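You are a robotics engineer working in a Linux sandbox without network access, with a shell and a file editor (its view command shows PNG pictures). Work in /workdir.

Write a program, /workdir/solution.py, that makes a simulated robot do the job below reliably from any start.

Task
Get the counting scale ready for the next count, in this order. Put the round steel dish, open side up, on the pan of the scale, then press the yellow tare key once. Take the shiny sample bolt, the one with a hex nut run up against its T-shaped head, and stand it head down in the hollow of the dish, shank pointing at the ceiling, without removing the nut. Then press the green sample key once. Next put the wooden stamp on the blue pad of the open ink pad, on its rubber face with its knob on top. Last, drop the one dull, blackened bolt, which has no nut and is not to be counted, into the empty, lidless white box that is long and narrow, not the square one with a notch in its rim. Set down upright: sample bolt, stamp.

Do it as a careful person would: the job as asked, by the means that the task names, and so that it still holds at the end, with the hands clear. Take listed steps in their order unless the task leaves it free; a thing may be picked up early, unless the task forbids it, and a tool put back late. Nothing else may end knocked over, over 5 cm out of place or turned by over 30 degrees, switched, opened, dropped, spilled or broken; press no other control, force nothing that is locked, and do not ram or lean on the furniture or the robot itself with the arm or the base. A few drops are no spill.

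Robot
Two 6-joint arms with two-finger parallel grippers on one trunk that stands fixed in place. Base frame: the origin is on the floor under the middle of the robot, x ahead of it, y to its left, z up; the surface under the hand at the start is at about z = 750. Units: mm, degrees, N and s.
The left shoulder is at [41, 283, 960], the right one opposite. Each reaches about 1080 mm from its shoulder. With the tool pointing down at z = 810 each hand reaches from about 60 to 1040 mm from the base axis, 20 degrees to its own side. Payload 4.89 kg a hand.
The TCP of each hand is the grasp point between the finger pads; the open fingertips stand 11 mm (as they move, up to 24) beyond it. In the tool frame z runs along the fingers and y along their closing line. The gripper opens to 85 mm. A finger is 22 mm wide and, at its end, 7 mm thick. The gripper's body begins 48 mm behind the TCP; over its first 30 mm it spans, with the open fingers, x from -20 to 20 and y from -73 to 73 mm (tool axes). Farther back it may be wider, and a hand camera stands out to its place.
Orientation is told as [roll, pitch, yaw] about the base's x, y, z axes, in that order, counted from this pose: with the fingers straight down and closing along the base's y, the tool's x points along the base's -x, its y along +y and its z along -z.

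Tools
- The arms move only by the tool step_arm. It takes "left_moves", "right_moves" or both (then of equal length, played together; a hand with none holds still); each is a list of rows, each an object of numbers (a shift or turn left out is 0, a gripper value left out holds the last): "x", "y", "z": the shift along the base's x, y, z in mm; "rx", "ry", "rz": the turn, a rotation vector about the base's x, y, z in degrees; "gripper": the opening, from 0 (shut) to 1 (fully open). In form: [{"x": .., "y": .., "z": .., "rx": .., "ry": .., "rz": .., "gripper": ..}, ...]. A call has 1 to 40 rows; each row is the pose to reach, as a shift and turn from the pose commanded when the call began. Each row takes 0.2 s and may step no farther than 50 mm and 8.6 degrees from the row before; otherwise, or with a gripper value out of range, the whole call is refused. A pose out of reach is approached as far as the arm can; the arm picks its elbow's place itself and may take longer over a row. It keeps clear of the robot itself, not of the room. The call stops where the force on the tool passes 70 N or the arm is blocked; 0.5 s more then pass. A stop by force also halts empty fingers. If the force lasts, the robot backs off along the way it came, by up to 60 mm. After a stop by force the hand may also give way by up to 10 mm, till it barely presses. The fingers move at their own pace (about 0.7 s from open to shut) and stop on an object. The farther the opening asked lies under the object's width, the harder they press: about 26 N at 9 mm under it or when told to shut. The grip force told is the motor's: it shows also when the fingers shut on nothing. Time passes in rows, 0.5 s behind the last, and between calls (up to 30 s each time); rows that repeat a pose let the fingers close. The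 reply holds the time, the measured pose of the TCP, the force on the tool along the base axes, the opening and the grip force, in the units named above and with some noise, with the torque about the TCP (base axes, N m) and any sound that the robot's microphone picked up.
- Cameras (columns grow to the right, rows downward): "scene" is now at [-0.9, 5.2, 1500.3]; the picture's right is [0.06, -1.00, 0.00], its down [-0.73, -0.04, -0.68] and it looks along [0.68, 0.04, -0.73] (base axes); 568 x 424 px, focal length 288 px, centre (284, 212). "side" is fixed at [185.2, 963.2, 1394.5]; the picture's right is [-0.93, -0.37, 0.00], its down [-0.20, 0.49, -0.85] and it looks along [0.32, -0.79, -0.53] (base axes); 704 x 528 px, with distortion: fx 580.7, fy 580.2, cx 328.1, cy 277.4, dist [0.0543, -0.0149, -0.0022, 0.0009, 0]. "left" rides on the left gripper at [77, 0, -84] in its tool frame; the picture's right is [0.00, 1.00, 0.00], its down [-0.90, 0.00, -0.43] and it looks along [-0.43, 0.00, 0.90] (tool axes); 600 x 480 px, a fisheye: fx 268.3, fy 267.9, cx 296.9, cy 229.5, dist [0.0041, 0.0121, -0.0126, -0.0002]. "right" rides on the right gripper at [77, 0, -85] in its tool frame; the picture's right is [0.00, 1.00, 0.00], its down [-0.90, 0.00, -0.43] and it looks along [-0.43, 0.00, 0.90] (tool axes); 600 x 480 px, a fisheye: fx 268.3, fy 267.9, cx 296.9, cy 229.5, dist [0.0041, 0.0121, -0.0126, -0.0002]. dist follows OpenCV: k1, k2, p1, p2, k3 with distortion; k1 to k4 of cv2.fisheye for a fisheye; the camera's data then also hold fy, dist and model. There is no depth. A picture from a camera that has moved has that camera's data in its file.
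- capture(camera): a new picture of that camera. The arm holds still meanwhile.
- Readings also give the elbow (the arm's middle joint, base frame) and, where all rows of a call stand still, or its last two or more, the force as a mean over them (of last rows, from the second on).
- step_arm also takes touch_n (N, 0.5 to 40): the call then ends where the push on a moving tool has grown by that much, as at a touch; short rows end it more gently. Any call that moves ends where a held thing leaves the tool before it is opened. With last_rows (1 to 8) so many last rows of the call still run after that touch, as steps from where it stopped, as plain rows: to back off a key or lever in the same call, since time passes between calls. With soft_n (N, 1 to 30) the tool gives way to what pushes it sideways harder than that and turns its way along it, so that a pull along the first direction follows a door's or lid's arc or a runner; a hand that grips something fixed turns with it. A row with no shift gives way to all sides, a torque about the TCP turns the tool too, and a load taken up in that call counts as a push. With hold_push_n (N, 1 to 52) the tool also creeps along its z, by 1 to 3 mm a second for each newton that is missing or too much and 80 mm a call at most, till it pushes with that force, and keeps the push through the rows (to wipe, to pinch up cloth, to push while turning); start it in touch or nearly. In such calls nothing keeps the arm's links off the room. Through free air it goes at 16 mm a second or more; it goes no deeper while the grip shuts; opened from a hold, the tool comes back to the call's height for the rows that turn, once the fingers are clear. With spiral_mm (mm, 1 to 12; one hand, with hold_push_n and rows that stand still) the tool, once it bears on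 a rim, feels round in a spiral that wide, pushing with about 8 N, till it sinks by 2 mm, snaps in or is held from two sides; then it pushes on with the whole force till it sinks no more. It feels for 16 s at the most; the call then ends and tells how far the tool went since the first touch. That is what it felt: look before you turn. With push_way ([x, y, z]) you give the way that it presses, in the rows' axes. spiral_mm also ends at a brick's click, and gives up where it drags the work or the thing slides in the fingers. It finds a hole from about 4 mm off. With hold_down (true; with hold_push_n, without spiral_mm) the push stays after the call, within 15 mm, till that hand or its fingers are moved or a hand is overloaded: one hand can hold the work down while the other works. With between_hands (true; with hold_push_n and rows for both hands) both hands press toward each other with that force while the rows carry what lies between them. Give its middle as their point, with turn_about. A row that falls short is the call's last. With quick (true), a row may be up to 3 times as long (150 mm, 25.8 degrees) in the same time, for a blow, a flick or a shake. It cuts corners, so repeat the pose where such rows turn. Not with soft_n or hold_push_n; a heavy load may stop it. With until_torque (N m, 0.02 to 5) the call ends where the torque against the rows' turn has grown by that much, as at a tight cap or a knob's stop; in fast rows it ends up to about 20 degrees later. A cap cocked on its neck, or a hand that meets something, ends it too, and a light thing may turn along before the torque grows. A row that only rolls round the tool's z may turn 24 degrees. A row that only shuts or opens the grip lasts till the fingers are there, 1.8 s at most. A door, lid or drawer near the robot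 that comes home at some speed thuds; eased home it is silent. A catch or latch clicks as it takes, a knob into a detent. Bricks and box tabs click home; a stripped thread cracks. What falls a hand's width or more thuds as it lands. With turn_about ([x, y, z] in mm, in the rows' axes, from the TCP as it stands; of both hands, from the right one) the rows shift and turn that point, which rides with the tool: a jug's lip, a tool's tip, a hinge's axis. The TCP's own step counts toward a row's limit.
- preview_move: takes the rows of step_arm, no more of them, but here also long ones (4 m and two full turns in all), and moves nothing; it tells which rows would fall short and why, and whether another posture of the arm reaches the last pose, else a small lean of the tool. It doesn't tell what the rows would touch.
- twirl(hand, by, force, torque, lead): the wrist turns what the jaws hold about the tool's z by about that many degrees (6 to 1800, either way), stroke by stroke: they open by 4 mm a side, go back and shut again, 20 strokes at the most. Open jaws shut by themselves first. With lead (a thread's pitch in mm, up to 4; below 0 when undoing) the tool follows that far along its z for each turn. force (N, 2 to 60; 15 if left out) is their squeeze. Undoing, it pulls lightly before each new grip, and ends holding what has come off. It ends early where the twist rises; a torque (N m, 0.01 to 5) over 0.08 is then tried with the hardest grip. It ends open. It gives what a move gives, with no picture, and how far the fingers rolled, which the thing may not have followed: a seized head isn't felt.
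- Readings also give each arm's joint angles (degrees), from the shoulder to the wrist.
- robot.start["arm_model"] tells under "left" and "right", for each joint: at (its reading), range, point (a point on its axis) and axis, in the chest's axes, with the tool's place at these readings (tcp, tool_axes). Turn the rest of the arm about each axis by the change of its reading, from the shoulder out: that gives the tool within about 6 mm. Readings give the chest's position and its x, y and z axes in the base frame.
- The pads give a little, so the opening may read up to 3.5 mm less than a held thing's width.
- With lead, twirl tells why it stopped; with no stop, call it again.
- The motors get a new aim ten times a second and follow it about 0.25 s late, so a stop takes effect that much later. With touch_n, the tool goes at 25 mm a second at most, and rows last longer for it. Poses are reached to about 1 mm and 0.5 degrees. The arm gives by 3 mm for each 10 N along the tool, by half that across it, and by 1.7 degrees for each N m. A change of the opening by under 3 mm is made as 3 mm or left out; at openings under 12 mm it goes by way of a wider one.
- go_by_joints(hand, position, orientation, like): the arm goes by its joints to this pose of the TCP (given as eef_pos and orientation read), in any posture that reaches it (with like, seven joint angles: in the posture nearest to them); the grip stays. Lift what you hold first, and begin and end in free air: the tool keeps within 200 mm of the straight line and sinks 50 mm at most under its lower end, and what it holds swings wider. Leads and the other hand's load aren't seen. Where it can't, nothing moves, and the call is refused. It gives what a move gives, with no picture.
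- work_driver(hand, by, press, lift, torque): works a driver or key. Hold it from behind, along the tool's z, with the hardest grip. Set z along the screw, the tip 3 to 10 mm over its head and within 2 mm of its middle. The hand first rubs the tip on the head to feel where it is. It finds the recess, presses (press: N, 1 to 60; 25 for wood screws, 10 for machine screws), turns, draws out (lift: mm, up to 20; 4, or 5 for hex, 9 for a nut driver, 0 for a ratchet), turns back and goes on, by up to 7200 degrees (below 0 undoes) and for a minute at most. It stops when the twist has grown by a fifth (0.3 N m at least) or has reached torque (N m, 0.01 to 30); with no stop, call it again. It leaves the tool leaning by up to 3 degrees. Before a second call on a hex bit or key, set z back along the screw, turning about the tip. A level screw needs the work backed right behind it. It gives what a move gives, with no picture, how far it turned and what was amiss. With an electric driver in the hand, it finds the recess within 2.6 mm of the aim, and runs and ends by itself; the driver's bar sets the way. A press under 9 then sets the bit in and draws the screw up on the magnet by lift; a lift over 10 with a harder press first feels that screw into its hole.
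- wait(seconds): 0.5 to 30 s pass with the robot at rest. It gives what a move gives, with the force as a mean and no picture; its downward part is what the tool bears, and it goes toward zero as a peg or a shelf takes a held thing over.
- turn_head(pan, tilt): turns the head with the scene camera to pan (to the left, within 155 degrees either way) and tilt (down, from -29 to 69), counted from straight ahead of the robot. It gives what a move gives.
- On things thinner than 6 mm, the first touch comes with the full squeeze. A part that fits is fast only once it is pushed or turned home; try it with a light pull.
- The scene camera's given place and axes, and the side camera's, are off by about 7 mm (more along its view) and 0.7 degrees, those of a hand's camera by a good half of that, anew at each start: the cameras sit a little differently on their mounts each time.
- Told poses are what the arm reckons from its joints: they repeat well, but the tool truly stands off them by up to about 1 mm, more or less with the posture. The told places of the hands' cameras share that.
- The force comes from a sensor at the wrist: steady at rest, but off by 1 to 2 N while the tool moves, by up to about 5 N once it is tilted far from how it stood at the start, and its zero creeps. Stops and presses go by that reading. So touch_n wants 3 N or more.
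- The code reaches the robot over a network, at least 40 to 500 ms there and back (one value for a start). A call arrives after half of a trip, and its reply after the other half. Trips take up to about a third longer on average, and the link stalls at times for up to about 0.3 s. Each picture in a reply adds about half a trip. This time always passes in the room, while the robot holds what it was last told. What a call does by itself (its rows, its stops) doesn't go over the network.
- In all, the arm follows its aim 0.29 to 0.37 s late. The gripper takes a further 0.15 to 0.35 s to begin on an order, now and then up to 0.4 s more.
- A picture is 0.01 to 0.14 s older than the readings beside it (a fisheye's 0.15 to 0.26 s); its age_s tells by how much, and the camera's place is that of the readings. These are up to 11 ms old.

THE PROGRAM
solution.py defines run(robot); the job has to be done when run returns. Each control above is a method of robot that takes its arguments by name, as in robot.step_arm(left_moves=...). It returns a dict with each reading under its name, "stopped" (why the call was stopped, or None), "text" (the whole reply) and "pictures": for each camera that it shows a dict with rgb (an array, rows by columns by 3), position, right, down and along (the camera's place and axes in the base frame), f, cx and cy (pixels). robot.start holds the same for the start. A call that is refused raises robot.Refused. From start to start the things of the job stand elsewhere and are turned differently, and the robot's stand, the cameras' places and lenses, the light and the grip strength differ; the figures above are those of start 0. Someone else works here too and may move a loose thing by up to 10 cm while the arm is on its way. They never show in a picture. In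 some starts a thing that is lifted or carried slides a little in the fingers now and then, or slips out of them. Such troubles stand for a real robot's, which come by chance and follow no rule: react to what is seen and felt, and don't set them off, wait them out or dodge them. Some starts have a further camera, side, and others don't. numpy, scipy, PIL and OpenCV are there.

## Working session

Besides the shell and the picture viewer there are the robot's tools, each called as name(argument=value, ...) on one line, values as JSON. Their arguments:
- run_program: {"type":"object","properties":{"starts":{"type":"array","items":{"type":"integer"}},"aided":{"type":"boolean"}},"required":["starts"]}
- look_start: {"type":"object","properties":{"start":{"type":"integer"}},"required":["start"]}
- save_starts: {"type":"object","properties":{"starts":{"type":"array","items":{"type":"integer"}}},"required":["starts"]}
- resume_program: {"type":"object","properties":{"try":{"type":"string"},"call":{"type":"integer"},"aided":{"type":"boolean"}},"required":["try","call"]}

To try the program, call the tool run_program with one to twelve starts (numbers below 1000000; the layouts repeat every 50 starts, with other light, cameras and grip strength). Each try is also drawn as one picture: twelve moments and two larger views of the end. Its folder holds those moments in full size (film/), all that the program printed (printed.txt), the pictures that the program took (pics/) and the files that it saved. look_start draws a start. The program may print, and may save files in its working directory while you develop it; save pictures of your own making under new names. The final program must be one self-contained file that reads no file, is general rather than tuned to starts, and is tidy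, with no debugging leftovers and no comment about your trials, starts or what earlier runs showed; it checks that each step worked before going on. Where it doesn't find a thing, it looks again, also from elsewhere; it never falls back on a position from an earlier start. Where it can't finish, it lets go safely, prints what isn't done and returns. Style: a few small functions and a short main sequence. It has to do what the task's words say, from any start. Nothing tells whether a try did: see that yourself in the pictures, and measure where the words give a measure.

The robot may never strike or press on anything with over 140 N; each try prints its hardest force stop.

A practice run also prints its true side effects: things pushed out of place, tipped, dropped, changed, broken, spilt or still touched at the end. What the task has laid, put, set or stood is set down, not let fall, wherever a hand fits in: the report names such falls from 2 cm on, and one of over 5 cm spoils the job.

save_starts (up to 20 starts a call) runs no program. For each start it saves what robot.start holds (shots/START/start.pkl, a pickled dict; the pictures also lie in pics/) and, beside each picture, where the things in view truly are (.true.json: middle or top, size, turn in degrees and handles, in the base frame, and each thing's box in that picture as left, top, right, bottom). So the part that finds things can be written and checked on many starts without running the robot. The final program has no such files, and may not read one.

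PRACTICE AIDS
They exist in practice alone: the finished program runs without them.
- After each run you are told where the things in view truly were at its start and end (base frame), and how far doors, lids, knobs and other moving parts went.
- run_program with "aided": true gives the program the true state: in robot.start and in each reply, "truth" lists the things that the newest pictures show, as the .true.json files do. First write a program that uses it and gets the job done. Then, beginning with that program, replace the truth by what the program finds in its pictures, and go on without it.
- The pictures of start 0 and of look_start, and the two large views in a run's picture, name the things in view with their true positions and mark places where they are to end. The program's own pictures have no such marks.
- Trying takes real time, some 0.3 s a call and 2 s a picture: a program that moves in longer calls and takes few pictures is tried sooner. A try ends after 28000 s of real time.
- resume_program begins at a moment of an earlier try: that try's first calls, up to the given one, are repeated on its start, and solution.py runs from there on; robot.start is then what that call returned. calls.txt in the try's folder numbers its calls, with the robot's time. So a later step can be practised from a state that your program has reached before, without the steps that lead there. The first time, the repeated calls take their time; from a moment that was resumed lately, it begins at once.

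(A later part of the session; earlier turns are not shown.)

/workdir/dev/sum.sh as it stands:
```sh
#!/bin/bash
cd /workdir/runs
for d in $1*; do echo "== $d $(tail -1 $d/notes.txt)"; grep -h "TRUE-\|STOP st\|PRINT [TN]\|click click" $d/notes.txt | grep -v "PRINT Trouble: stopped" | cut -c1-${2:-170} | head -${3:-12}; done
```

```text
truly, at the start (base frame, mm): steel parts dish middle [356.0, 89.0, 771.0], turned -10.0 degrees; scale pan top [435.0, -250.0, 812.0], turned -90.0 degrees; tare key middle [321.0, -274.0, 789.0], slid to -0.0 (shut 0.0, open 2.0); sample bolt middle [520.0, 2.0, 757.0], turned 90.0 degrees; dish top [356.0, 89.0, 764.0], turned -10.0 degrees; sample key middle [321.0, -300.0, 789.0], slid to -0.0 (shut 0.0, open 2.0); rubber stamp middle [542.0, 284.0, 789.0], turned -154.0 degrees; ink pad top [402.0, 319.0, 764.0], turned 165.0 degrees; blackened t-bolt middle [503.0, 91.0, 755.0], turned 100.0 degrees; oblong lidless box middle [987.0, 226.0, 800.0], turned -139.0 degrees; shipping carton near flap middle [742.0, -190.0, 1113.0], turned to -0.0 degrees (shut 0.0, open 150.0); scale pan middle [435.0, -250.0, 808.0], turned -90.0 degrees; shipping carton right flap middle [858.0, -324.0, 1119.0], turned to -0.0 degrees (shut 0.0, open 150.0); counting scale middle [405.0, -250.0, 777.0], turned -90.0 degrees; t-bolt middle [773.0, 328.0, 755.0], turned 70.0 degrees; free end of the plastic sheet middle [754.0, 289.0, 752.0], its own corners [[609.0, 662.0, 750.0], [707.0, 83.0, 751.0], [981.0, 34.0, 750.0], [748.0, 642.0, 751.0]], 100% lying open
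truly, at the end (base frame, mm): steel parts dish middle [435.0, -251.0, 833.0], turned -10.0 degrees; scale pan top [435.0, -250.0, 812.0], turned -90.0 degrees; tare key middle [321.0, -274.0, 789.0], slid to -0.0 (shut 0.0, open 2.0); sample bolt middle [432.0, -249.0, 854.0], turned -90.0 degrees; dish top [435.0, -251.0, 826.0], turned -10.0 degrees; sample key middle [321.0, -300.0, 789.0], slid to -0.0 (shut 0.0, open 2.0); rubber stamp middle [403.0, 318.0, 803.0], turned 165.0 degrees; ink pad top [402.0, 319.0, 764.0], turned 165.0 degrees; blackened t-bolt middle [986.0, 227.0, 758.0], turned -179.0 degrees; oblong lidless box middle [987.0, 226.0, 800.0], turned -139.0 degrees; part-filled box left dust flap middle [426.0, -789.0, 865.0], turned to 120.0 degrees (shut 0.0, open 120.0); reject bin middle [410.0, -640.0, 812.0], turned -90.0 degrees; bore gauge middle [350.0, -450.0, 778.0], turned -90.0 degrees; part-filled box lid middle [573.0, -863.0, 948.0], turned to 112.0 degrees (shut 0.0, open 112.0); power key middle [321.0, -353.0, 789.0], slid to -0.0 (shut 0.0, open 2.0); clear key middle [321.0, -327.0, 789.0], slid to -0.0 (shut 0.0, open 2.0)
truly, parts that move: tare key slides from 0 (shut) to 2 (open) mm: -0 at the start, -0 to 1.4 on the way, -0 at the end; sample key slides from 0 (shut) to 2 (open) mm: -0 at the start, -0 to 1.5 on the way, -0 at the end; shipping carton near flap turns from 0 (shut) to 150 (open) degrees: -0 at the start, -0 to -0 on the way, -0 at the end; shipping carton right flap turns from 0 (shut) to 150 (open) degrees: -0 at the start, -0 to -0 on the way, -0 at the end; part-filled box left dust flap turns from 0 (shut) to 120 (open) degrees: 120 at the start, 120 to 120 on the way, 120 at the end; part-filled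 box lid turns from 0 (shut) to 112 (open) degrees: 112 at the start, 112 to 112 on the way, 112 at the end; power key slides from 0 (shut) to 2 (open) mm: -0 at the start, -0 to -0 on the way, -0 at the end; clear key slides from 0 (shut) to 2 (open) mm: -0 at the start, -0 to -0 on the way, -0 at the end
All steps are done.

start 220: the program ran to its end; ended at 456 s after 296 calls; force stops 0; side effects: none; picture: runs/027_start220/film.png
truly, at the start (base frame, mm): steel parts dish middle [384.0, 117.0, 771.0], turned 177.0 degrees; scale pan top [435.0, -250.0, 812.0], turned -90.0 degrees; tare key middle [321.0, -274.0, 789.0], slid to -0.0 (shut 0.0, open 2.0); sample bolt middle [520.0, 2.0, 757.0], turned 90.0 degrees; dish top [384.0, 117.0, 764.0], turned 177.0 degrees; sample key middle [321.0, -300.0, 789.0], slid to -0.0 (shut 0.0, open 2.0); rubber stamp middle [493.0, 510.0, 789.0], turned -57.0 degrees; ink pad top [317.0, 435.0, 764.0], turned -62.0 degrees; blackened t-bolt middle [410.0, 303.0, 755.0], turned -159.0 degrees; oblong lidless box middle [987.0, 226.0, 800.0], turned -139.0 degrees; shipping carton near flap middle [742.0, -190.0, 1113.0], turned to -0.0 degrees (shut 0.0, open 150.0); scale pan middle [435.0, -250.0, 808.0], turned -90.0 degrees; hex nut middle [520.0, 19.0, 759.0], turned 90.0 degrees; counting scale middle [405.0, -250.0, 777.0], turned -90.0 degrees; shipping carton left flap middle [915.0, -149.0, 1119.0], turned to -0.0 degrees (shut 0.0, open 150.0); shipping carton right flap middle [858.0, -324.0, 1119.0], turned to -0.0 degrees (shut 0.0, open 150.0)
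truly, at the end (base frame, mm): steel parts dish middle [435.0, -248.0, 833.0], turned 180.0 degrees; scale pan top [436.0, -250.0, 812.0], turned -90.0 degrees; tare key middle [321.0, -274.0, 789.0], slid to -0.0 (shut 0.0, open 2.0); sample bolt middle [438.0, -247.0, 854.0], turned -90.0 degrees; dish top [435.0, -248.0, 826.0], turned 180.0 degrees; sample key middle [321.0, -300.0, 789.0], slid to -0.0 (shut 0.0, open 2.0); rubber stamp middle [317.0, 437.0, 803.0], turned -60.0 degrees; ink pad top [317.0, 435.0, 764.0], turned -62.0 degrees; blackened t-bolt middle [986.0, 224.0, 758.0], turned 177.0 degrees; oblong lidless box middle [987.0, 226.0, 800.0], turned -139.0 degrees; part-filled box left dust flap middle [426.0, -789.0, 865.0], turned to 120.0 degrees (shut 0.0, open 120.0); reject bin middle [410.0, -640.0, 812.0], turned -90.0 degrees; bore gauge middle [350.0, -450.0, 778.0], turned -90.0 degrees; part-filled box lid middle [573.0, -863.0, 948.0], turned to 112.0 degrees (shut 0.0, open 112.0); ink pad middle [349.0, 452.0, 758.0], turned -62.0 degrees; power key middle [321.0, -353.0, 789.0], slid to -0.0 (shut 0.0, open 2.0)
truly, parts that move: tare key slides from 0 (shut) to 2 (open) mm: -0 at the start, -0 to 1.3 on the way, -0 at the end; sample key slides from 0 (shut) to 2 (open) mm: -0 at the start, -0 to 1.5 on the way, -0 at the end; shipping carton near flap turns from 0 (shut) to 150 (open) degrees: -0 at the start, -0 to -0 on the way, -0 at the end; shipping carton left flap turns from 0 (shut) to 150 (open) degrees: -0 at the start, -0 to -0 on the way, -0 at the end; shipping carton right flap turns from 0 (shut) to 150 (open) degrees: -0 at the start, -0 to -0 on the way, -0 at the end; clear key slides from 0 (shut) to 2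 (open) mm: -0 at the start, -0 to -0 on the way, -0 at the end; part-filled box left dust flap turns from 0 (shut) to 120 (open) degrees: 120 at the start, 120 to 120 on the way, 120 at the end; part-filled box lid turns from 0 (shut) to 112 (open) degrees: 112 at the start, 112 to 112 on the way, 112 at the end
All steps are done.

start 221: the program ran to its end; ended at 494 s after 327 calls; force stops 0; side effects: none; picture: runs/027_start221/film.png
truly, at the start (base frame, mm): steel parts dish middle [401.0, -4.0, 771.0], turned 171.0 degrees; scale pan top [435.0, -300.0, 812.0], turned -90.0 degrees; tare key middle [321.0, -324.0, 789.0], slid to -0.0 (shut 0.0, open 2.0); sample bolt middle [520.0, -48.0, 757.0], turned 90.0 degrees; dish top [401.0, -4.0, 764.0], turned 171.0 degrees; sample key middle [321.0, -350.0, 789.0], slid to -0.0 (shut 0.0, open 2.0); rubber stamp middle [557.0, 57.0, 789.0], turned -60.0 degrees; ink pad top [377.0, 234.0, 764.0], turned 11.0 degrees; blackened t-bolt middle [337.0, 117.0, 755.0], turned -2.0 degrees; oblong lidless box middle [987.0, 176.0, 800.0], turned -139.0 degrees; shipping carton near flap middle [742.0, -240.0, 1113.0], turned to -0.0 degrees (shut 0.0, open 150.0); scale pan middle [435.0, -300.0, 808.0], turned -90.0 degrees; counting scale middle [405.0, -300.0, 777.0], turned -90.0 degrees; shipping carton right flap middle [858.0, -374.0, 1119.0], turned to -0.0 degrees (shut 0.0, open 150.0); clear key middle [321.0, -377.0, 789.0], slid to -0.0 (shut 0.0, open 2.0); power key middle [321.0, -403.0, 789.0], slid to -0.0 (shut 0.0, open 2.0)
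truly, at the end (base frame, mm): steel parts dish middle [436.0, -299.0, 833.0], turned 173.0 degrees; scale pan top [435.0, -300.0, 812.0], turned -90.0 degrees; tare key middle [321.0, -324.0, 789.0], slid to -0.0 (shut 0.0, open 2.0); sample bolt middle [437.0, -300.0, 854.0], turned -89.0 degrees; dish top [436.0, -299.0, 826.0], turned 173.0 degrees; sample key middle [321.0, -350.0, 789.0], slid to -0.0 (shut 0.0, open 2.0); rubber stamp middle [375.0, 234.0, 803.0], turned 12.0 degrees; ink pad top [377.0, 234.0, 764.0], turned 11.0 degrees; blackened t-bolt middle [985.0, 175.0, 758.0], turned -7.0 degrees; oblong lidless box middle [987.0, 176.0, 800.0], turned -139.0 degrees; reject bin middle [410.0, -690.0, 812.0], turned -90.0 degrees; bore gauge middle [350.0, -500.0, 778.0], turned -90.0 degrees; part-filled box left dust flap middle [426.0, -839.0, 865.0], turned to 120.0 degrees (shut 0.0, open 120.0); power key middle [321.0, -403.0, 789.0], slid to -0.0 (shut 0.0, open 2.0); hex nut middle [437.0, -300.0, 837.0], turned -89.0 degrees; clear key middle [321.0, -377.0, 789.0], slid to -0.0 (shut 0.0, open 2.0)
truly, parts that move: tare key slides from 0 (shut) to 2 (open) mm: -0 at the start, -0 to 1.8 on the way, -0 at the end; sample key slides from 0 (shut) to 2 (open) mm: -0 at the start, -0 to 2 on the way, -0 at the end; shipping carton near flap turns from 0 (shut) to 150 (open) degrees: -0 at the start, -0 to -0 on the way, -0 at the end; shipping carton right flap turns from 0 (shut) to 150 (open) degrees: -0 at the start, -0 to -0 on the way, -0 at the end; clear key slides from 0 (shut) to 2 (open) mm: -0 at the start, -0 to -0 on the way, -0 at the end; power key slides from 0 (shut) to 2 (open) mm: -0 at the start, -0 to -0 on the way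, -0 at the end; part-filled box left dust flap turns from 0 (shut) to 120 (open) degrees: 120 at the start, 120 to 120 on the way, 120 at the end; oblong lidless box dust flap turns from 0 (shut) to 124 (open) degrees: 124 at the start, 124 to 124 on the way, 124 at the end
Trouble: stopped in row 6 (left hand): the held thing left the tool; the commanded pose is now the measured one
All steps are done.

start 222: the program ran to its end; ended at 410 s after 280 calls; force stops 0; side effects: none; picture: runs/027_start222/film.png
truly, at the start (base frame, mm): steel parts dish middle [441.0, 56.0, 771.0], turned 3.0 degrees; scale pan top [485.0, -200.0, 812.0], turned -90.0 degrees; tare key middle [371.0, -224.0, 789.0], slid to -0.0 (shut 0.0, open 2.0); sample bolt middle [570.0, 52.0, 757.0], turned 90.0 degrees; dish top [441.0, 56.0, 764.0], turned 3.0 degrees; sample key middle [371.0, -250.0, 789.0], slid to -0.0 (shut 0.0, open 2.0); rubber stamp middle [478.0, 211.0, 789.0], turned 38.0 degrees; ink pad top [465.0, 429.0, 764.0], turned 131.0 degrees; blackened t-bolt middle [565.0, 197.0, 755.0], turned -165.0 degrees; oblong lidless box middle [1037.0, 276.0, 800.0], turned -139.0 degrees; shipping carton near flap middle [792.0, -140.0, 1113.0], turned to -0.0 degrees (shut 0.0, open 150.0); scale pan middle [485.0, -200.0, 808.0], turned -90.0 degrees; counting scale middle [455.0, -200.0, 777.0], turned -90.0 degrees; clear key middle [371.0, -277.0, 789.0], slid to -0.0 (shut 0.0, open 2.0); power key middle [371.0, -303.0, 789.0], slid to -0.0 (shut 0.0, open 2.0); shipping carton right flap middle [908.0, -274.0, 1119.0], turned to -0.0 degrees (shut 0.0, open 150.0)
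truly, at the end (base frame, mm): steel parts dish middle [485.0, -201.0, 833.0], turned -11.0 degrees; scale pan top [485.0, -200.0, 812.0], turned -90.0 degrees; tare key middle [371.0, -224.0, 789.0], slid to -0.0 (shut 0.0, open 2.0); sample bolt middle [482.0, -198.0, 854.0], turned -90.0 degrees; dish top [485.0, -201.0, 826.0], turned -11.0 degrees; sample key middle [371.0, -250.0, 789.0], slid to -0.0 (shut 0.0, open 2.0); rubber stamp middle [463.0, 430.0, 803.0], turned -48.0 degrees; ink pad top [465.0, 429.0, 764.0], turned 131.0 degrees; blackened t-bolt middle [1032.0, 273.0, 758.0], turned 178.0 degrees; oblong lidless box middle [1037.0, 276.0, 800.0], turned -139.0 degrees; part-filled box left dust flap middle [476.0, -739.0, 865.0], turned to 120.0 degrees (shut 0.0, open 120.0); reject bin middle [460.0, -590.0, 812.0], turned -90.0 degrees; part-filled box lid middle [623.0, -813.0, 948.0], turned to 112.0 degrees (shut 0.0, open 112.0); bore gauge middle [400.0, -400.0, 778.0], turned -90.0 degrees; ink pad middle [437.0, 405.0, 758.0], turned 131.0 degrees; power key middle [371.0, -303.0, 789.0], slid to -0.0 (shut 0.0, open 2.0)
truly, parts that move: tare key slides from 0 (shut) to 2 (open) mm: -0 at the start, -0 to 1.3 on the way, -0 at the end; sample key slides from 0 (shut) to 2 (open) mm: -0 at the start, -0 to 1.9 on the way, -0 at the end; shipping carton near flap turns from 0 (shut) to 150 (open) degrees: -0 at the start, -0 to -0 on the way, -0 at the end; clear key slides from 0 (shut) to 2 (open) mm: -0 at the start, -0 to -0 on the way, -0 at the end; power key slides from 0 (shut) to 2 (open) mm: -0 at the start, -0 to -0 on the way, -0 at the end; shipping carton right flap turns from 0 (shut) to 150 (open) degrees: -0 at the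 start, -0 to -0 on the way, -0 at the end; part-filled box left dust flap turns from 0 (shut) to 120 (open) degrees: 120 at the start, 120 to 120 on the way, 120 at the end; part-filled box lid turns from 0 (shut) to 112 (open) degrees: 112 at the start, 112 to 112 on the way, 112 at the end
All steps are done.

start 223: the program ran to its end; ended at 431 s after 286 calls; force stops 0; side effects: none; picture: runs/027_start223/film.png
truly, at the start (base frame, mm): steel parts dish middle [433.0, -4.0, 771.0], turned 136.0 degrees; scale pan top [485.0, -250.0, 812.0], turned -90.0 degrees; tare key middle [371.0, -274.0, 789.0], slid to -0.0 (shut 0.0, open 2.0); sample bolt middle [570.0, 2.0, 757.0], turned 90.0 degrees; dish top [433.0, -4.0, 764.0], turned 136.0 degrees; sample key middle [371.0, -300.0, 789.0], slid to -0.0 (shut 0.0, open 2.0); rubber stamp middle [361.0, 206.0, 789.0], turned 34.0 degrees; ink pad top [399.0, 401.0, 764.0], turned 169.0 degrees; blackened t-bolt middle [436.0, 213.0, 755.0], turned -100.0 degrees; oblong lidless box middle [1037.0, 226.0, 800.0], turned -139.0 degrees; shipping carton near flap middle [792.0, -190.0, 1113.0], turned to -0.0 degrees (shut 0.0, open 150.0); scale pan middle [485.0, -250.0, 808.0], turned -90.0 degrees; counting scale middle [455.0, -250.0, 777.0], turned -90.0 degrees; clear key middle [371.0, -327.0, 789.0], slid to -0.0 (shut 0.0, open 2.0); power key middle [371.0, -353.0, 789.0], slid to -0.0 (shut 0.0, open 2.0); shipping carton right flap middle [908.0, -324.0, 1119.0], turned to -0.0 degrees (shut 0.0, open 150.0)
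truly, at the end (base frame, mm): steel parts dish middle [481.0, -250.0, 833.0], turned 132.0 degrees; scale pan top [485.0, -250.0, 812.0], turned -90.0 degrees; tare key middle [371.0, -274.0, 789.0], slid to -0.0 (shut 0.0, open 2.0); sample bolt middle [478.0, -247.0, 854.0], turned -90.0 degrees; dish top [481.0, -250.0, 826.0], turned 132.0 degrees; sample key middle [371.0, -300.0, 789.0], slid to -0.0 (shut 0.0, open 2.0); rubber stamp middle [398.0, 402.0, 803.0], turned -10.0 degrees; ink pad top [399.0, 401.0, 764.0], turned 169.0 degrees; blackened t-bolt middle [1036.0, 224.0, 758.0], turned 176.0 degrees; oblong lidless box middle [1037.0, 226.0, 800.0], turned -139.0 degrees; part-filled box left dust flap middle [476.0, -789.0, 865.0], turned to 120.0 degrees (shut 0.0, open 120.0); reject bin middle [460.0, -640.0, 812.0], turned -90.0 degrees; bore gauge middle [400.0, -450.0, 778.0], turned -90.0 degrees; part-filled box lid middle [623.0, -863.0, 948.0], turned to 112.0 degrees (shut 0.0, open 112.0); power key middle [371.0, -353.0, 789.0], slid to -0.0 (shut 0.0, open 2.0); ink pad middle [392.0, 366.0, 758.0], turned 169.0 degrees
truly, parts that move: tare key slides from 0 (shut) to 2 (open) mm: -0 at the start, -0 to 1.8 on the way, -0 at the end; sample key slides from 0 (shut) to 2 (open) mm: -0 at the start, -0 to 1.4 on the way, -0 at the end; shipping carton near flap turns from 0 (shut) to 150 (open) degrees: -0 at the start, -0 to -0 on the way, -0 at the end; clear key slides from 0 (shut) to 2 (open) mm: -0 at the start, -0 to -0 on the way, -0 at the end; power key slides from 0 (shut) to 2 (open) mm: -0 at the start, -0 to -0 on the way, -0 at the end; shipping carton right flap turns from 0 (shut) to 150 (open) degrees: -0 at the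 start, -0 to -0 on the way, -0 at the end; part-filled box left dust flap turns from 0 (shut) to 120 (open) degrees: 120 at the start, 120 to 120 on the way, 120 at the end; part-filled box lid turns from 0 (shut) to 112 (open) degrees: 112 at the start, 112 to 112 on the way, 112 at the end
All steps are done.

start 224: the program ran to its end; ended at 423 s after 280 calls; force stops 0; side effects: none; picture: runs/027_start224/film.png
truly, at the start (base frame, mm): steel parts dish middle [380.0, -12.0, 771.0], turned 95.0 degrees; scale pan top [435.0, -250.0, 812.0], turned -90.0 degrees; tare key middle [321.0, -274.0, 789.0], slid to -0.0 (shut 0.0, open 2.0); sample bolt middle [520.0, 2.0, 757.0], turned 90.0 degrees; dish top [380.0, -12.0, 764.0], turned 95.0 degrees; sample key middle [321.0, -300.0, 789.0], slid to -0.0 (shut 0.0, open 2.0); rubber stamp middle [534.0, 386.0, 789.0], turned 26.0 degrees; ink pad top [310.0, 288.0, 764.0], turned -78.0 degrees; blackened t-bolt middle [306.0, 198.0, 755.0], turned 167.0 degrees; oblong lidless box middle [987.0, 226.0, 800.0], turned -139.0 degrees; shipping carton near flap middle [742.0, -190.0, 1113.0], turned to -0.0 degrees (shut 0.0, open 150.0); scale pan middle [435.0, -250.0, 808.0], turned -90.0 degrees; counting scale middle [405.0, -250.0, 777.0], turned -90.0 degrees; shipping carton right flap middle [858.0, -324.0, 1119.0], turned to -0.0 degrees (shut 0.0, open 150.0); hex nut middle [520.0, 19.0, 759.0], turned 90.0 degrees; clear key middle [321.0, -327.0, 789.0], slid to -0.0 (shut 0.0, open 2.0)
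truly, at the end (base frame, mm): steel parts dish middle [437.0, -250.0, 833.0], turned 97.0 degrees; scale pan top [436.0, -250.0, 812.0], turned -90.0 degrees; tare key middle [321.0, -274.0, 789.0], slid to -0.0 (shut 0.0, open 2.0); sample bolt middle [439.0, -250.0, 854.0], turned -90.0 degrees; dish top [437.0, -250.0, 826.0], turned 97.0 degrees; sample key middle [321.0, -300.0, 789.0], slid to -0.0 (shut 0.0, open 2.0); rubber stamp middle [312.0, 291.0, 803.0], turned -79.0 degrees; ink pad top [310.0, 288.0, 764.0], turned -78.0 degrees; blackened t-bolt middle [989.0, 225.0, 758.0], turned 176.0 degrees; oblong lidless box middle [988.0, 226.0, 800.0], turned -139.0 degrees; part-filled box left dust flap middle [426.0, -789.0, 865.0], turned to 120.0 degrees (shut 0.0, open 120.0); reject bin middle [410.0, -640.0, 812.0], turned -90.0 degrees; bore gauge middle [350.0, -450.0, 778.0], turned -90.0 degrees; part-filled box lid middle [574.0, -862.0, 948.0], turned to 112.0 degrees (shut 0.0, open 112.0); power key middle [321.0, -353.0, 789.0], slid to -0.0 (shut 0.0, open 2.0); hex nut middle [439.0, -250.0, 837.0], turned -90.0 degrees
truly, parts that move: tare key slides from 0 (shut) to 2 (open) mm: -0 at the start, -0 to 1.9 on the way, -0 at the end; sample key slides from 0 (shut) to 2 (open) mm: -0 at the start, -0 to 1.9 on the way, -0 at the end; shipping carton near flap turns from 0 (shut) to 150 (open) degrees: -0 at the start, -0 to -0 on the way, -0 at the end; shipping carton right flap turns from 0 (shut) to 150 (open) degrees: -0 at the start, -0 to -0 on the way, -0 at the end; clear key slides from 0 (shut) to 2 (open) mm: -0 at the start, -0 to -0 on the way, -0 at the end; power key slides from 0 (shut) to 2 (open) mm: -0 at the start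, -0 to -0 on the way, -0 at the end; part-filled box left dust flap turns from 0 (shut) to 120 (open) degrees: 120 at the start, 120 to 120 on the way, 120 at the end; part-filled box lid turns from 0 (shut) to 112 (open) degrees: 112 at the start, 112 to 112 on the way, 112 at the end
All steps are done.

start 225: the program ran to its end; ended at 438 s after 297 calls; force stops 0; side effects: none; picture: runs/027_start225/film.png
truly, at the start (base frame, mm): steel parts dish middle [421.0, -38.0, 771.0], turned -20.0 degrees; scale pan top [485.0, -300.0, 812.0], turned -90.0 degrees; tare key middle [371.0, -324.0, 789.0], slid to -0.0 (shut 0.0, open 2.0); sample bolt middle [570.0, -48.0, 757.0], turned 90.0 degrees; dish top [421.0, -38.0, 764.0], turned -20.0 degrees; sample key middle [371.0, -350.0, 789.0], slid to -0.0 (shut 0.0, open 2.0); rubber stamp middle [361.0, 406.0, 789.0], turned 176.0 degrees; ink pad top [392.0, 254.0, 764.0], turned -176.0 degrees; blackened t-bolt middle [544.0, 367.0, 755.0], turned 140.0 degrees; oblong lidless box middle [1037.0, 176.0, 800.0], turned -139.0 degrees; shipping carton near flap middle [792.0, -240.0, 1113.0], turned to -0.0 degrees (shut 0.0, open 150.0); scale pan middle [485.0, -300.0, 808.0], turned -90.0 degrees; ink pad middle [395.0, 218.0, 758.0], turned -176.0 degrees; counting scale middle [455.0, -300.0, 777.0], turned -90.0 degrees; shipping carton right flap middle [908.0, -374.0, 1119.0], turned to -0.0 degrees (shut 0.0, open 150.0); hex nut middle [570.0, -31.0, 759.0], turned 90.0 degrees
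truly, at the end (base frame, mm): steel parts dish middle [480.0, -300.0, 833.0], turned -26.0 degrees; scale pan top [486.0, -300.0, 812.0], turned -90.0 degrees; tare key middle [371.0, -324.0, 789.0], slid to -0.0 (shut 0.0, open 2.0); sample bolt middle [482.0, -301.0, 854.0], turned -90.0 degrees; dish top [480.0, -300.0, 826.0], turned -26.0 degrees; sample key middle [371.0, -350.0, 789.0], slid to -0.0 (shut 0.0, open 2.0); rubber stamp middle [389.0, 254.0, 803.0], turned -175.0 degrees; ink pad top [392.0, 254.0, 764.0], turned -176.0 degrees; blackened t-bolt middle [1036.0, 175.0, 758.0], turned 174.0 degrees; oblong lidless box middle [1037.0, 176.0, 800.0], turned -139.0 degrees; bore gauge middle [400.0, -500.0, 778.0], turned -90.0 degrees; reject bin middle [460.0, -690.0, 812.0], turned -90.0 degrees; power key middle [371.0, -403.0, 789.0], slid to -0.0 (shut 0.0, open 2.0); part-filled box left dust flap middle [476.0, -839.0, 865.0], turned to 120.0 degrees (shut 0.0, open 120.0); clear key middle [371.0, -377.0, 789.0], slid to -0.0 (shut 0.0, open 2.0); hex nut middle [482.0, -301.0, 837.0], turned -90.0 degrees
truly, parts that move: tare key slides from 0 (shut) to 2 (open) mm: -0 at the start, -0 to 1.7 on the way, -0 at the end; sample key slides from 0 (shut) to 2 (open) mm: -0 at the start, -0 to 1.5 on the way, -0 at the end; shipping carton near flap turns from 0 (shut) to 150 (open) degrees: -0 at the start, -0 to -0 on the way, -0 at the end; shipping carton right flap turns from 0 (shut) to 150 (open) degrees: -0 at the start, -0 to -0 on the way, -0 at the end; clear key slides from 0 (shut) to 2 (open) mm: -0 at the start, -0 to -0 on the way, -0 at the end; power key slides from 0 (shut) to 2 (open) mm: -0 at the start, -0 to -0 on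 the way, -0 at the end; part-filled box left dust flap turns from 0 (shut) to 120 (open) degrees: 120 at the start, 120 to 120 on the way, 120 at the end; oblong lidless box dust flap turns from 0 (shut) to 124 (open) degrees: 124 at the start, 124 to 124 on the way, 124 at the end
All steps are done.

start 226: the program ran to its end; ended at 455 s after 280 calls; force stops 0; side effects: none; picture: runs/027_start226/film.png
truly, at the start (base frame, mm): steel parts dish middle [359.0, 63.0, 771.0], turned 2.0 degrees; scale pan top [435.0, -250.0, 812.0], turned -90.0 degrees; tare key middle [321.0, -274.0, 789.0], slid to -0.0 (shut 0.0, open 2.0); sample bolt middle [520.0, 2.0, 757.0], turned 90.0 degrees; dish top [359.0, 63.0, 764.0], turned 2.0 degrees; sample key middle [321.0, -300.0, 789.0], slid to -0.0 (shut 0.0, open 2.0); rubber stamp middle [426.0, 511.0, 789.0], turned -19.0 degrees; ink pad top [416.0, 300.0, 764.0], turned 55.0 degrees; blackened t-bolt middle [482.0, 157.0, 755.0], turned 75.0 degrees; oblong lidless box middle [987.0, 226.0, 800.0], turned -139.0 degrees; shipping carton near flap middle [742.0, -190.0, 1113.0], turned to -0.0 degrees (shut 0.0, open 150.0); shipping carton right flap middle [858.0, -324.0, 1119.0], turned to -0.0 degrees (shut 0.0, open 150.0); scale pan middle [435.0, -250.0, 808.0], turned -90.0 degrees; shipping carton left flap middle [915.0, -149.0, 1119.0], turned to -0.0 degrees (shut 0.0, open 150.0); counting scale middle [405.0, -250.0, 777.0], turned -90.0 degrees; ink pad middle [386.0, 321.0, 758.0], turned 55.0 degrees
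truly, at the end (base frame, mm): steel parts dish middle [434.0, -249.0, 833.0], turned 0.0 degrees; scale pan top [435.0, -250.0, 812.0], turned -90.0 degrees; tare key middle [321.0, -274.0, 789.0], slid to -0.0 (shut 0.0, open 2.0); sample bolt middle [435.0, -250.0, 854.0], turned -91.0 degrees; dish top [434.0, -249.0, 826.0], turned 0.0 degrees; sample key middle [321.0, -300.0, 789.0], slid to -0.0 (shut 0.0, open 2.0); rubber stamp middle [416.0, 300.0, 803.0], turned 56.0 degrees; ink pad top [416.0, 300.0, 764.0], turned 55.0 degrees; blackened t-bolt middle [992.0, 224.0, 758.0], turned -3.0 degrees; oblong lidless box middle [988.0, 226.0, 800.0], turned -139.0 degrees; part-filled box left dust flap middle [426.0, -789.0, 865.0], turned to 120.0 degrees (shut 0.0, open 120.0); reject bin middle [410.0, -640.0, 812.0], turned -90.0 degrees; bore gauge middle [350.0, -450.0, 778.0], turned -90.0 degrees; part-filled box lid middle [573.0, -863.0, 948.0], turned to 112.0 degrees (shut 0.0, open 112.0); power key middle [321.0, -353.0, 789.0], slid to -0.0 (shut 0.0, open 2.0); hex nut middle [435.0, -250.0, 837.0], turned -91.0 degrees
truly, parts that move: tare key slides from 0 (shut) to 2 (open) mm: -0 at the start, -0 to 1.5 on the way, -0 at the end; sample key slides from 0 (shut) to 2 (open) mm: -0 at the start, -0 to 1.6 on the way, -0 at the end; shipping carton near flap turns from 0 (shut) to 150 (open) degrees: -0 at the start, -0 to -0 on the way, -0 at the end; shipping carton right flap turns from 0 (shut) to 150 (open) degrees: -0 at the start, -0 to -0 on the way, -0 at the end; shipping carton left flap turns from 0 (shut) to 150 (open) degrees: -0 at the start, -0 to -0 on the way, -0 at the end; clear key slides from 0 (shut) to 2 (open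) mm: -0 at the start, -0 to -0 on the way, -0 at the end; power key slides from 0 (shut) to 2 (open) mm: -0 at the start, -0 to -0 on the way, -0 at the end; part-filled box left dust flap turns from 0 (shut) to 120 (open) degrees: 120 at the start, 120 to 120 on the way, 120 at the end
All steps are done.

start 227: the program ran to its end; ended at 500 s after 324 calls; force stops 0; side effects: none; picture: runs/027_start227/film.png
truly, at the start (base frame, mm): steel parts dish middle [380.0, 80.0, 771.0], turned -90.0 degrees; scale pan top [435.0, -200.0, 812.0], turned -90.0 degrees; tare key middle [321.0, -224.0, 789.0], slid to -0.0 (shut 0.0, open 2.0); sample bolt middle [520.0, 52.0, 757.0], turned 90.0 degrees; dish top [380.0, 80.0, 764.0], turned -90.0 degrees; sample key middle [321.0, -250.0, 789.0], slid to -0.0 (shut 0.0, open 2.0); rubber stamp middle [515.0, 576.0, 789.0], turned 3.0 degrees; ink pad top [397.0, 275.0, 764.0], turned 19.0 degrees; blackened t-bolt middle [532.0, 253.0, 755.0], turned 145.0 degrees; oblong lidless box middle [987.0, 276.0, 800.0], turned -139.0 degrees; shipping carton near flap middle [742.0, -140.0, 1113.0], turned to -0.0 degrees (shut 0.0, open 150.0); shipping carton right flap middle [858.0, -274.0, 1119.0], turned to -0.0 degrees (shut 0.0, open 150.0); scale pan middle [435.0, -200.0, 808.0], turned -90.0 degrees; shipping carton left flap middle [915.0, -99.0, 1119.0], turned to -0.0 degrees (shut 0.0, open 150.0); counting scale middle [405.0, -200.0, 777.0], turned -90.0 degrees; shipping carton middle [886.0, -187.0, 933.0], turned -108.0 degrees
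truly, at the end (base frame, mm): steel parts dish middle [433.0, -199.0, 833.0], turned -121.0 degrees; scale pan top [435.0, -200.0, 812.0], turned -90.0 degrees; tare key middle [321.0, -224.0, 789.0], slid to -0.0 (shut 0.0, open 2.0); sample bolt middle [434.0, -199.0, 854.0], turned -89.0 degrees; dish top [433.0, -199.0, 826.0], turned -121.0 degrees; sample key middle [321.0, -250.0, 789.0], slid to -0.0 (shut 0.0, open 2.0); rubber stamp middle [397.0, 275.0, 803.0], turned 19.0 degrees; ink pad top [397.0, 275.0, 764.0], turned 19.0 degrees; blackened t-bolt middle [988.0, 275.0, 758.0], turned 178.0 degrees; oblong lidless box middle [987.0, 276.0, 800.0], turned -139.0 degrees; part-filled box left dust flap middle [426.0, -739.0, 865.0], turned to 120.0 degrees (shut 0.0, open 120.0); part-filled box lid middle [573.0, -813.0, 948.0], turned to 112.0 degrees (shut 0.0, open 112.0); reject bin middle [410.0, -590.0, 812.0], turned -90.0 degrees; bore gauge middle [350.0, -400.0, 778.0], turned -90.0 degrees; part-filled box right dust flap middle [434.0, -900.0, 866.0], turned to 115.0 degrees (shut 0.0, open 115.0); t-bolt middle [428.0, -792.0, 768.0], turned -177.0 degrees
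truly, parts that move: tare key slides from 0 (shut) to 2 (open) mm: -0 at the start, -0 to 2 on the way, -0 at the end; sample key slides from 0 (shut) to 2 (open) mm: -0 at the start, -0 to 1.9 on the way, -0 at the end; shipping carton near flap turns from 0 (shut) to 150 (open) degrees: -0 at the start, -0 to -0 on the way, -0 at the end; shipping carton right flap turns from 0 (shut) to 150 (open) degrees: -0 at the start, -0 to -0 on the way, -0 at the end; shipping carton left flap turns from 0 (shut) to 150 (open) degrees: -0 at the start, -0 to -0 on the way, -0 at the end; clear key slides from 0 (shut) to 2 (open) mm: -0 at the start, -0 to -0 on the way, -0 at the end; power key slides from 0 (shut) to 2 (open) mm: -0 at the start, -0 to -0 on the way, -0 at the end; part-filled box left dust flap turns from 0 (shut) to 120 (open) degrees: 120 at the start, 120 to 120 on the way, 120 at the end
All steps are done.
```

```bash
cd /workdir/dev; ./sum.sh 027 150 | grep -v "steel parts dish.*tilt [01] hand"; sed -n 3,12p ../runs/027_start227/notes.txt | cut -c1-120;  grep "stamp\|pad" ../runs/027_start217/notes.txt | cut -c1-120; grep -h "find\|hover" ../runs/02[567]*/notes.txt | awk '{k=$2" "$3; for(i=1;i<=NF;i++) if($i ~ /^s[0-9]/){v=substr($i,2); if(!(k in m)||v<m[k]) m[k]=v}} END{for(k in m) print k,m[k]}'; grep -h sample_stands ../runs/02[567]*/notes.txt | awk '{print $(NF-5)}' | sort -n | head -8 | xargs
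```

```text
== 027_start216   410 cpu 59
  382 TRUE-SLID blackened t-bolt [-1.6  1.2 -0.2] at [547. 226. 912.] tilt 25 w 10.0
  385 TRUE-SLID blackened t-bolt [ 1.  -0.1 -2.3] at [945. 226. 935.] tilt 23 w 10.0
== 027_start217   455 cpu 68
  335 TRUE-SLID rubber stamp [ 0.1  1.5 -1.4] at [317. 250. 805.] tilt 6 w 27.5
  423 TRUE-SLID blackened t-bolt [ 0.9 -0.  -1.8] at [508. 225. 913.] tilt 32 w 9.9
== 027_start218   424 cpu 62
== 027_start219   499 cpu 66
== 027_start220   456 cpu 69
== 027_start221   494 cpu 78
  307 TRUE-SLID rubber stamp [-58.6   3.2  37.8] at [538.  96. 789.] tilt 0 w 0.0
  307 STOP stopped in row 6 (left hand): the held thing left the tool; the commanded pose is now the measured one [] [484.9, 125.8, 856.0] 0.0
== 027_start222   410 cpu 62
== 027_start223   431 cpu 61
  202 TRUE-SLID sample bolt [ 1.7 -0.4 -1.3] at [ 480. -248.  926.] tilt 1 w 9.9
== 027_start224   423 cpu 60
== 027_start225   438 cpu 71
  207 TRUE-SLID sample bolt [ 1.8 -0.8  0.2] at [ 482. -301.  854.] tilt 0 w 10.1
== 027_start226   455 cpu 61
== 027_start227   500 cpu 79
  314 TRUE-SLID rubber stamp [ -2.2   0.2 -11. ] at [398. 281. 826.] tilt 9 w 27.6
   85 find stamp err [-0.1 -0.4] a1 z750 s1.44 pic 2
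   99 find dish err [-0.1 -0.1] a-0 z750 s1.42 pic 4
  109 hover dish err [-0.1  1.3] a-0 z750 s0.89 spin 30 pic 5
  114 feel left False [0.1 0.1 0.9] 
  116 took dish 4.8
  128 feel left True [ 0.5  0.1 22.2] 
  140 find dish err [-1.4  1.3] a-0 z812 s1.32 pic 7
  161 feel right True [-0.2 -0.2  7. ] click 
  180 find sample bolt err [1.2 0.1] a1 z750 s1.24 pic 12
  192 hover sample bolt err [-0.8  0.6] a-1 z750 s1.35 spin -89 pic 13
   89 find stamp err [ 0.2 -1.1] a0 z750 s1.51 pic 2
  280 find ink pad err [-0.1 -1. ] a0 z750 s1.78 pic 22
  296 find stamp err [ 0.2 -1.1] a0 z750 s1.50 pic 24
  302 put_stamp_on_pad [([-0.0, -0.0], 1.4)]
  311 hover stamp err [-0.8 -1.6] a0 z750 s1.35 spin -88 pic 26
  320 took stamp 28.6
  328 hover ink pad err [-1.8 -3.4] a0 z750 s1.03 spin 59 pic 27
  335 TRUE-SLID rubber stamp [ 0.1  1.5 -1.4] at [317. 250. 805.] tilt 6 w 27.5
  349 find ink pad err [-0.5 -1.6] a0 z750 s1.39 pic 29
  364 find stamp err [-0.5 -0.6] a0 z764 s1.45 pic 31
hover ink 1.00
find dish 1.09
find blackened 0.99
find ink 1.35
hover long 0.96
hover sample 1.01
find long 1.22
find sample 1.02
hover dish 0.67
find stamp 1.29
hover blackened 1.02
hover stamp 1.10
1.11 1.15 1.17 1.23 1.23 1.26 1.27 1.27
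```

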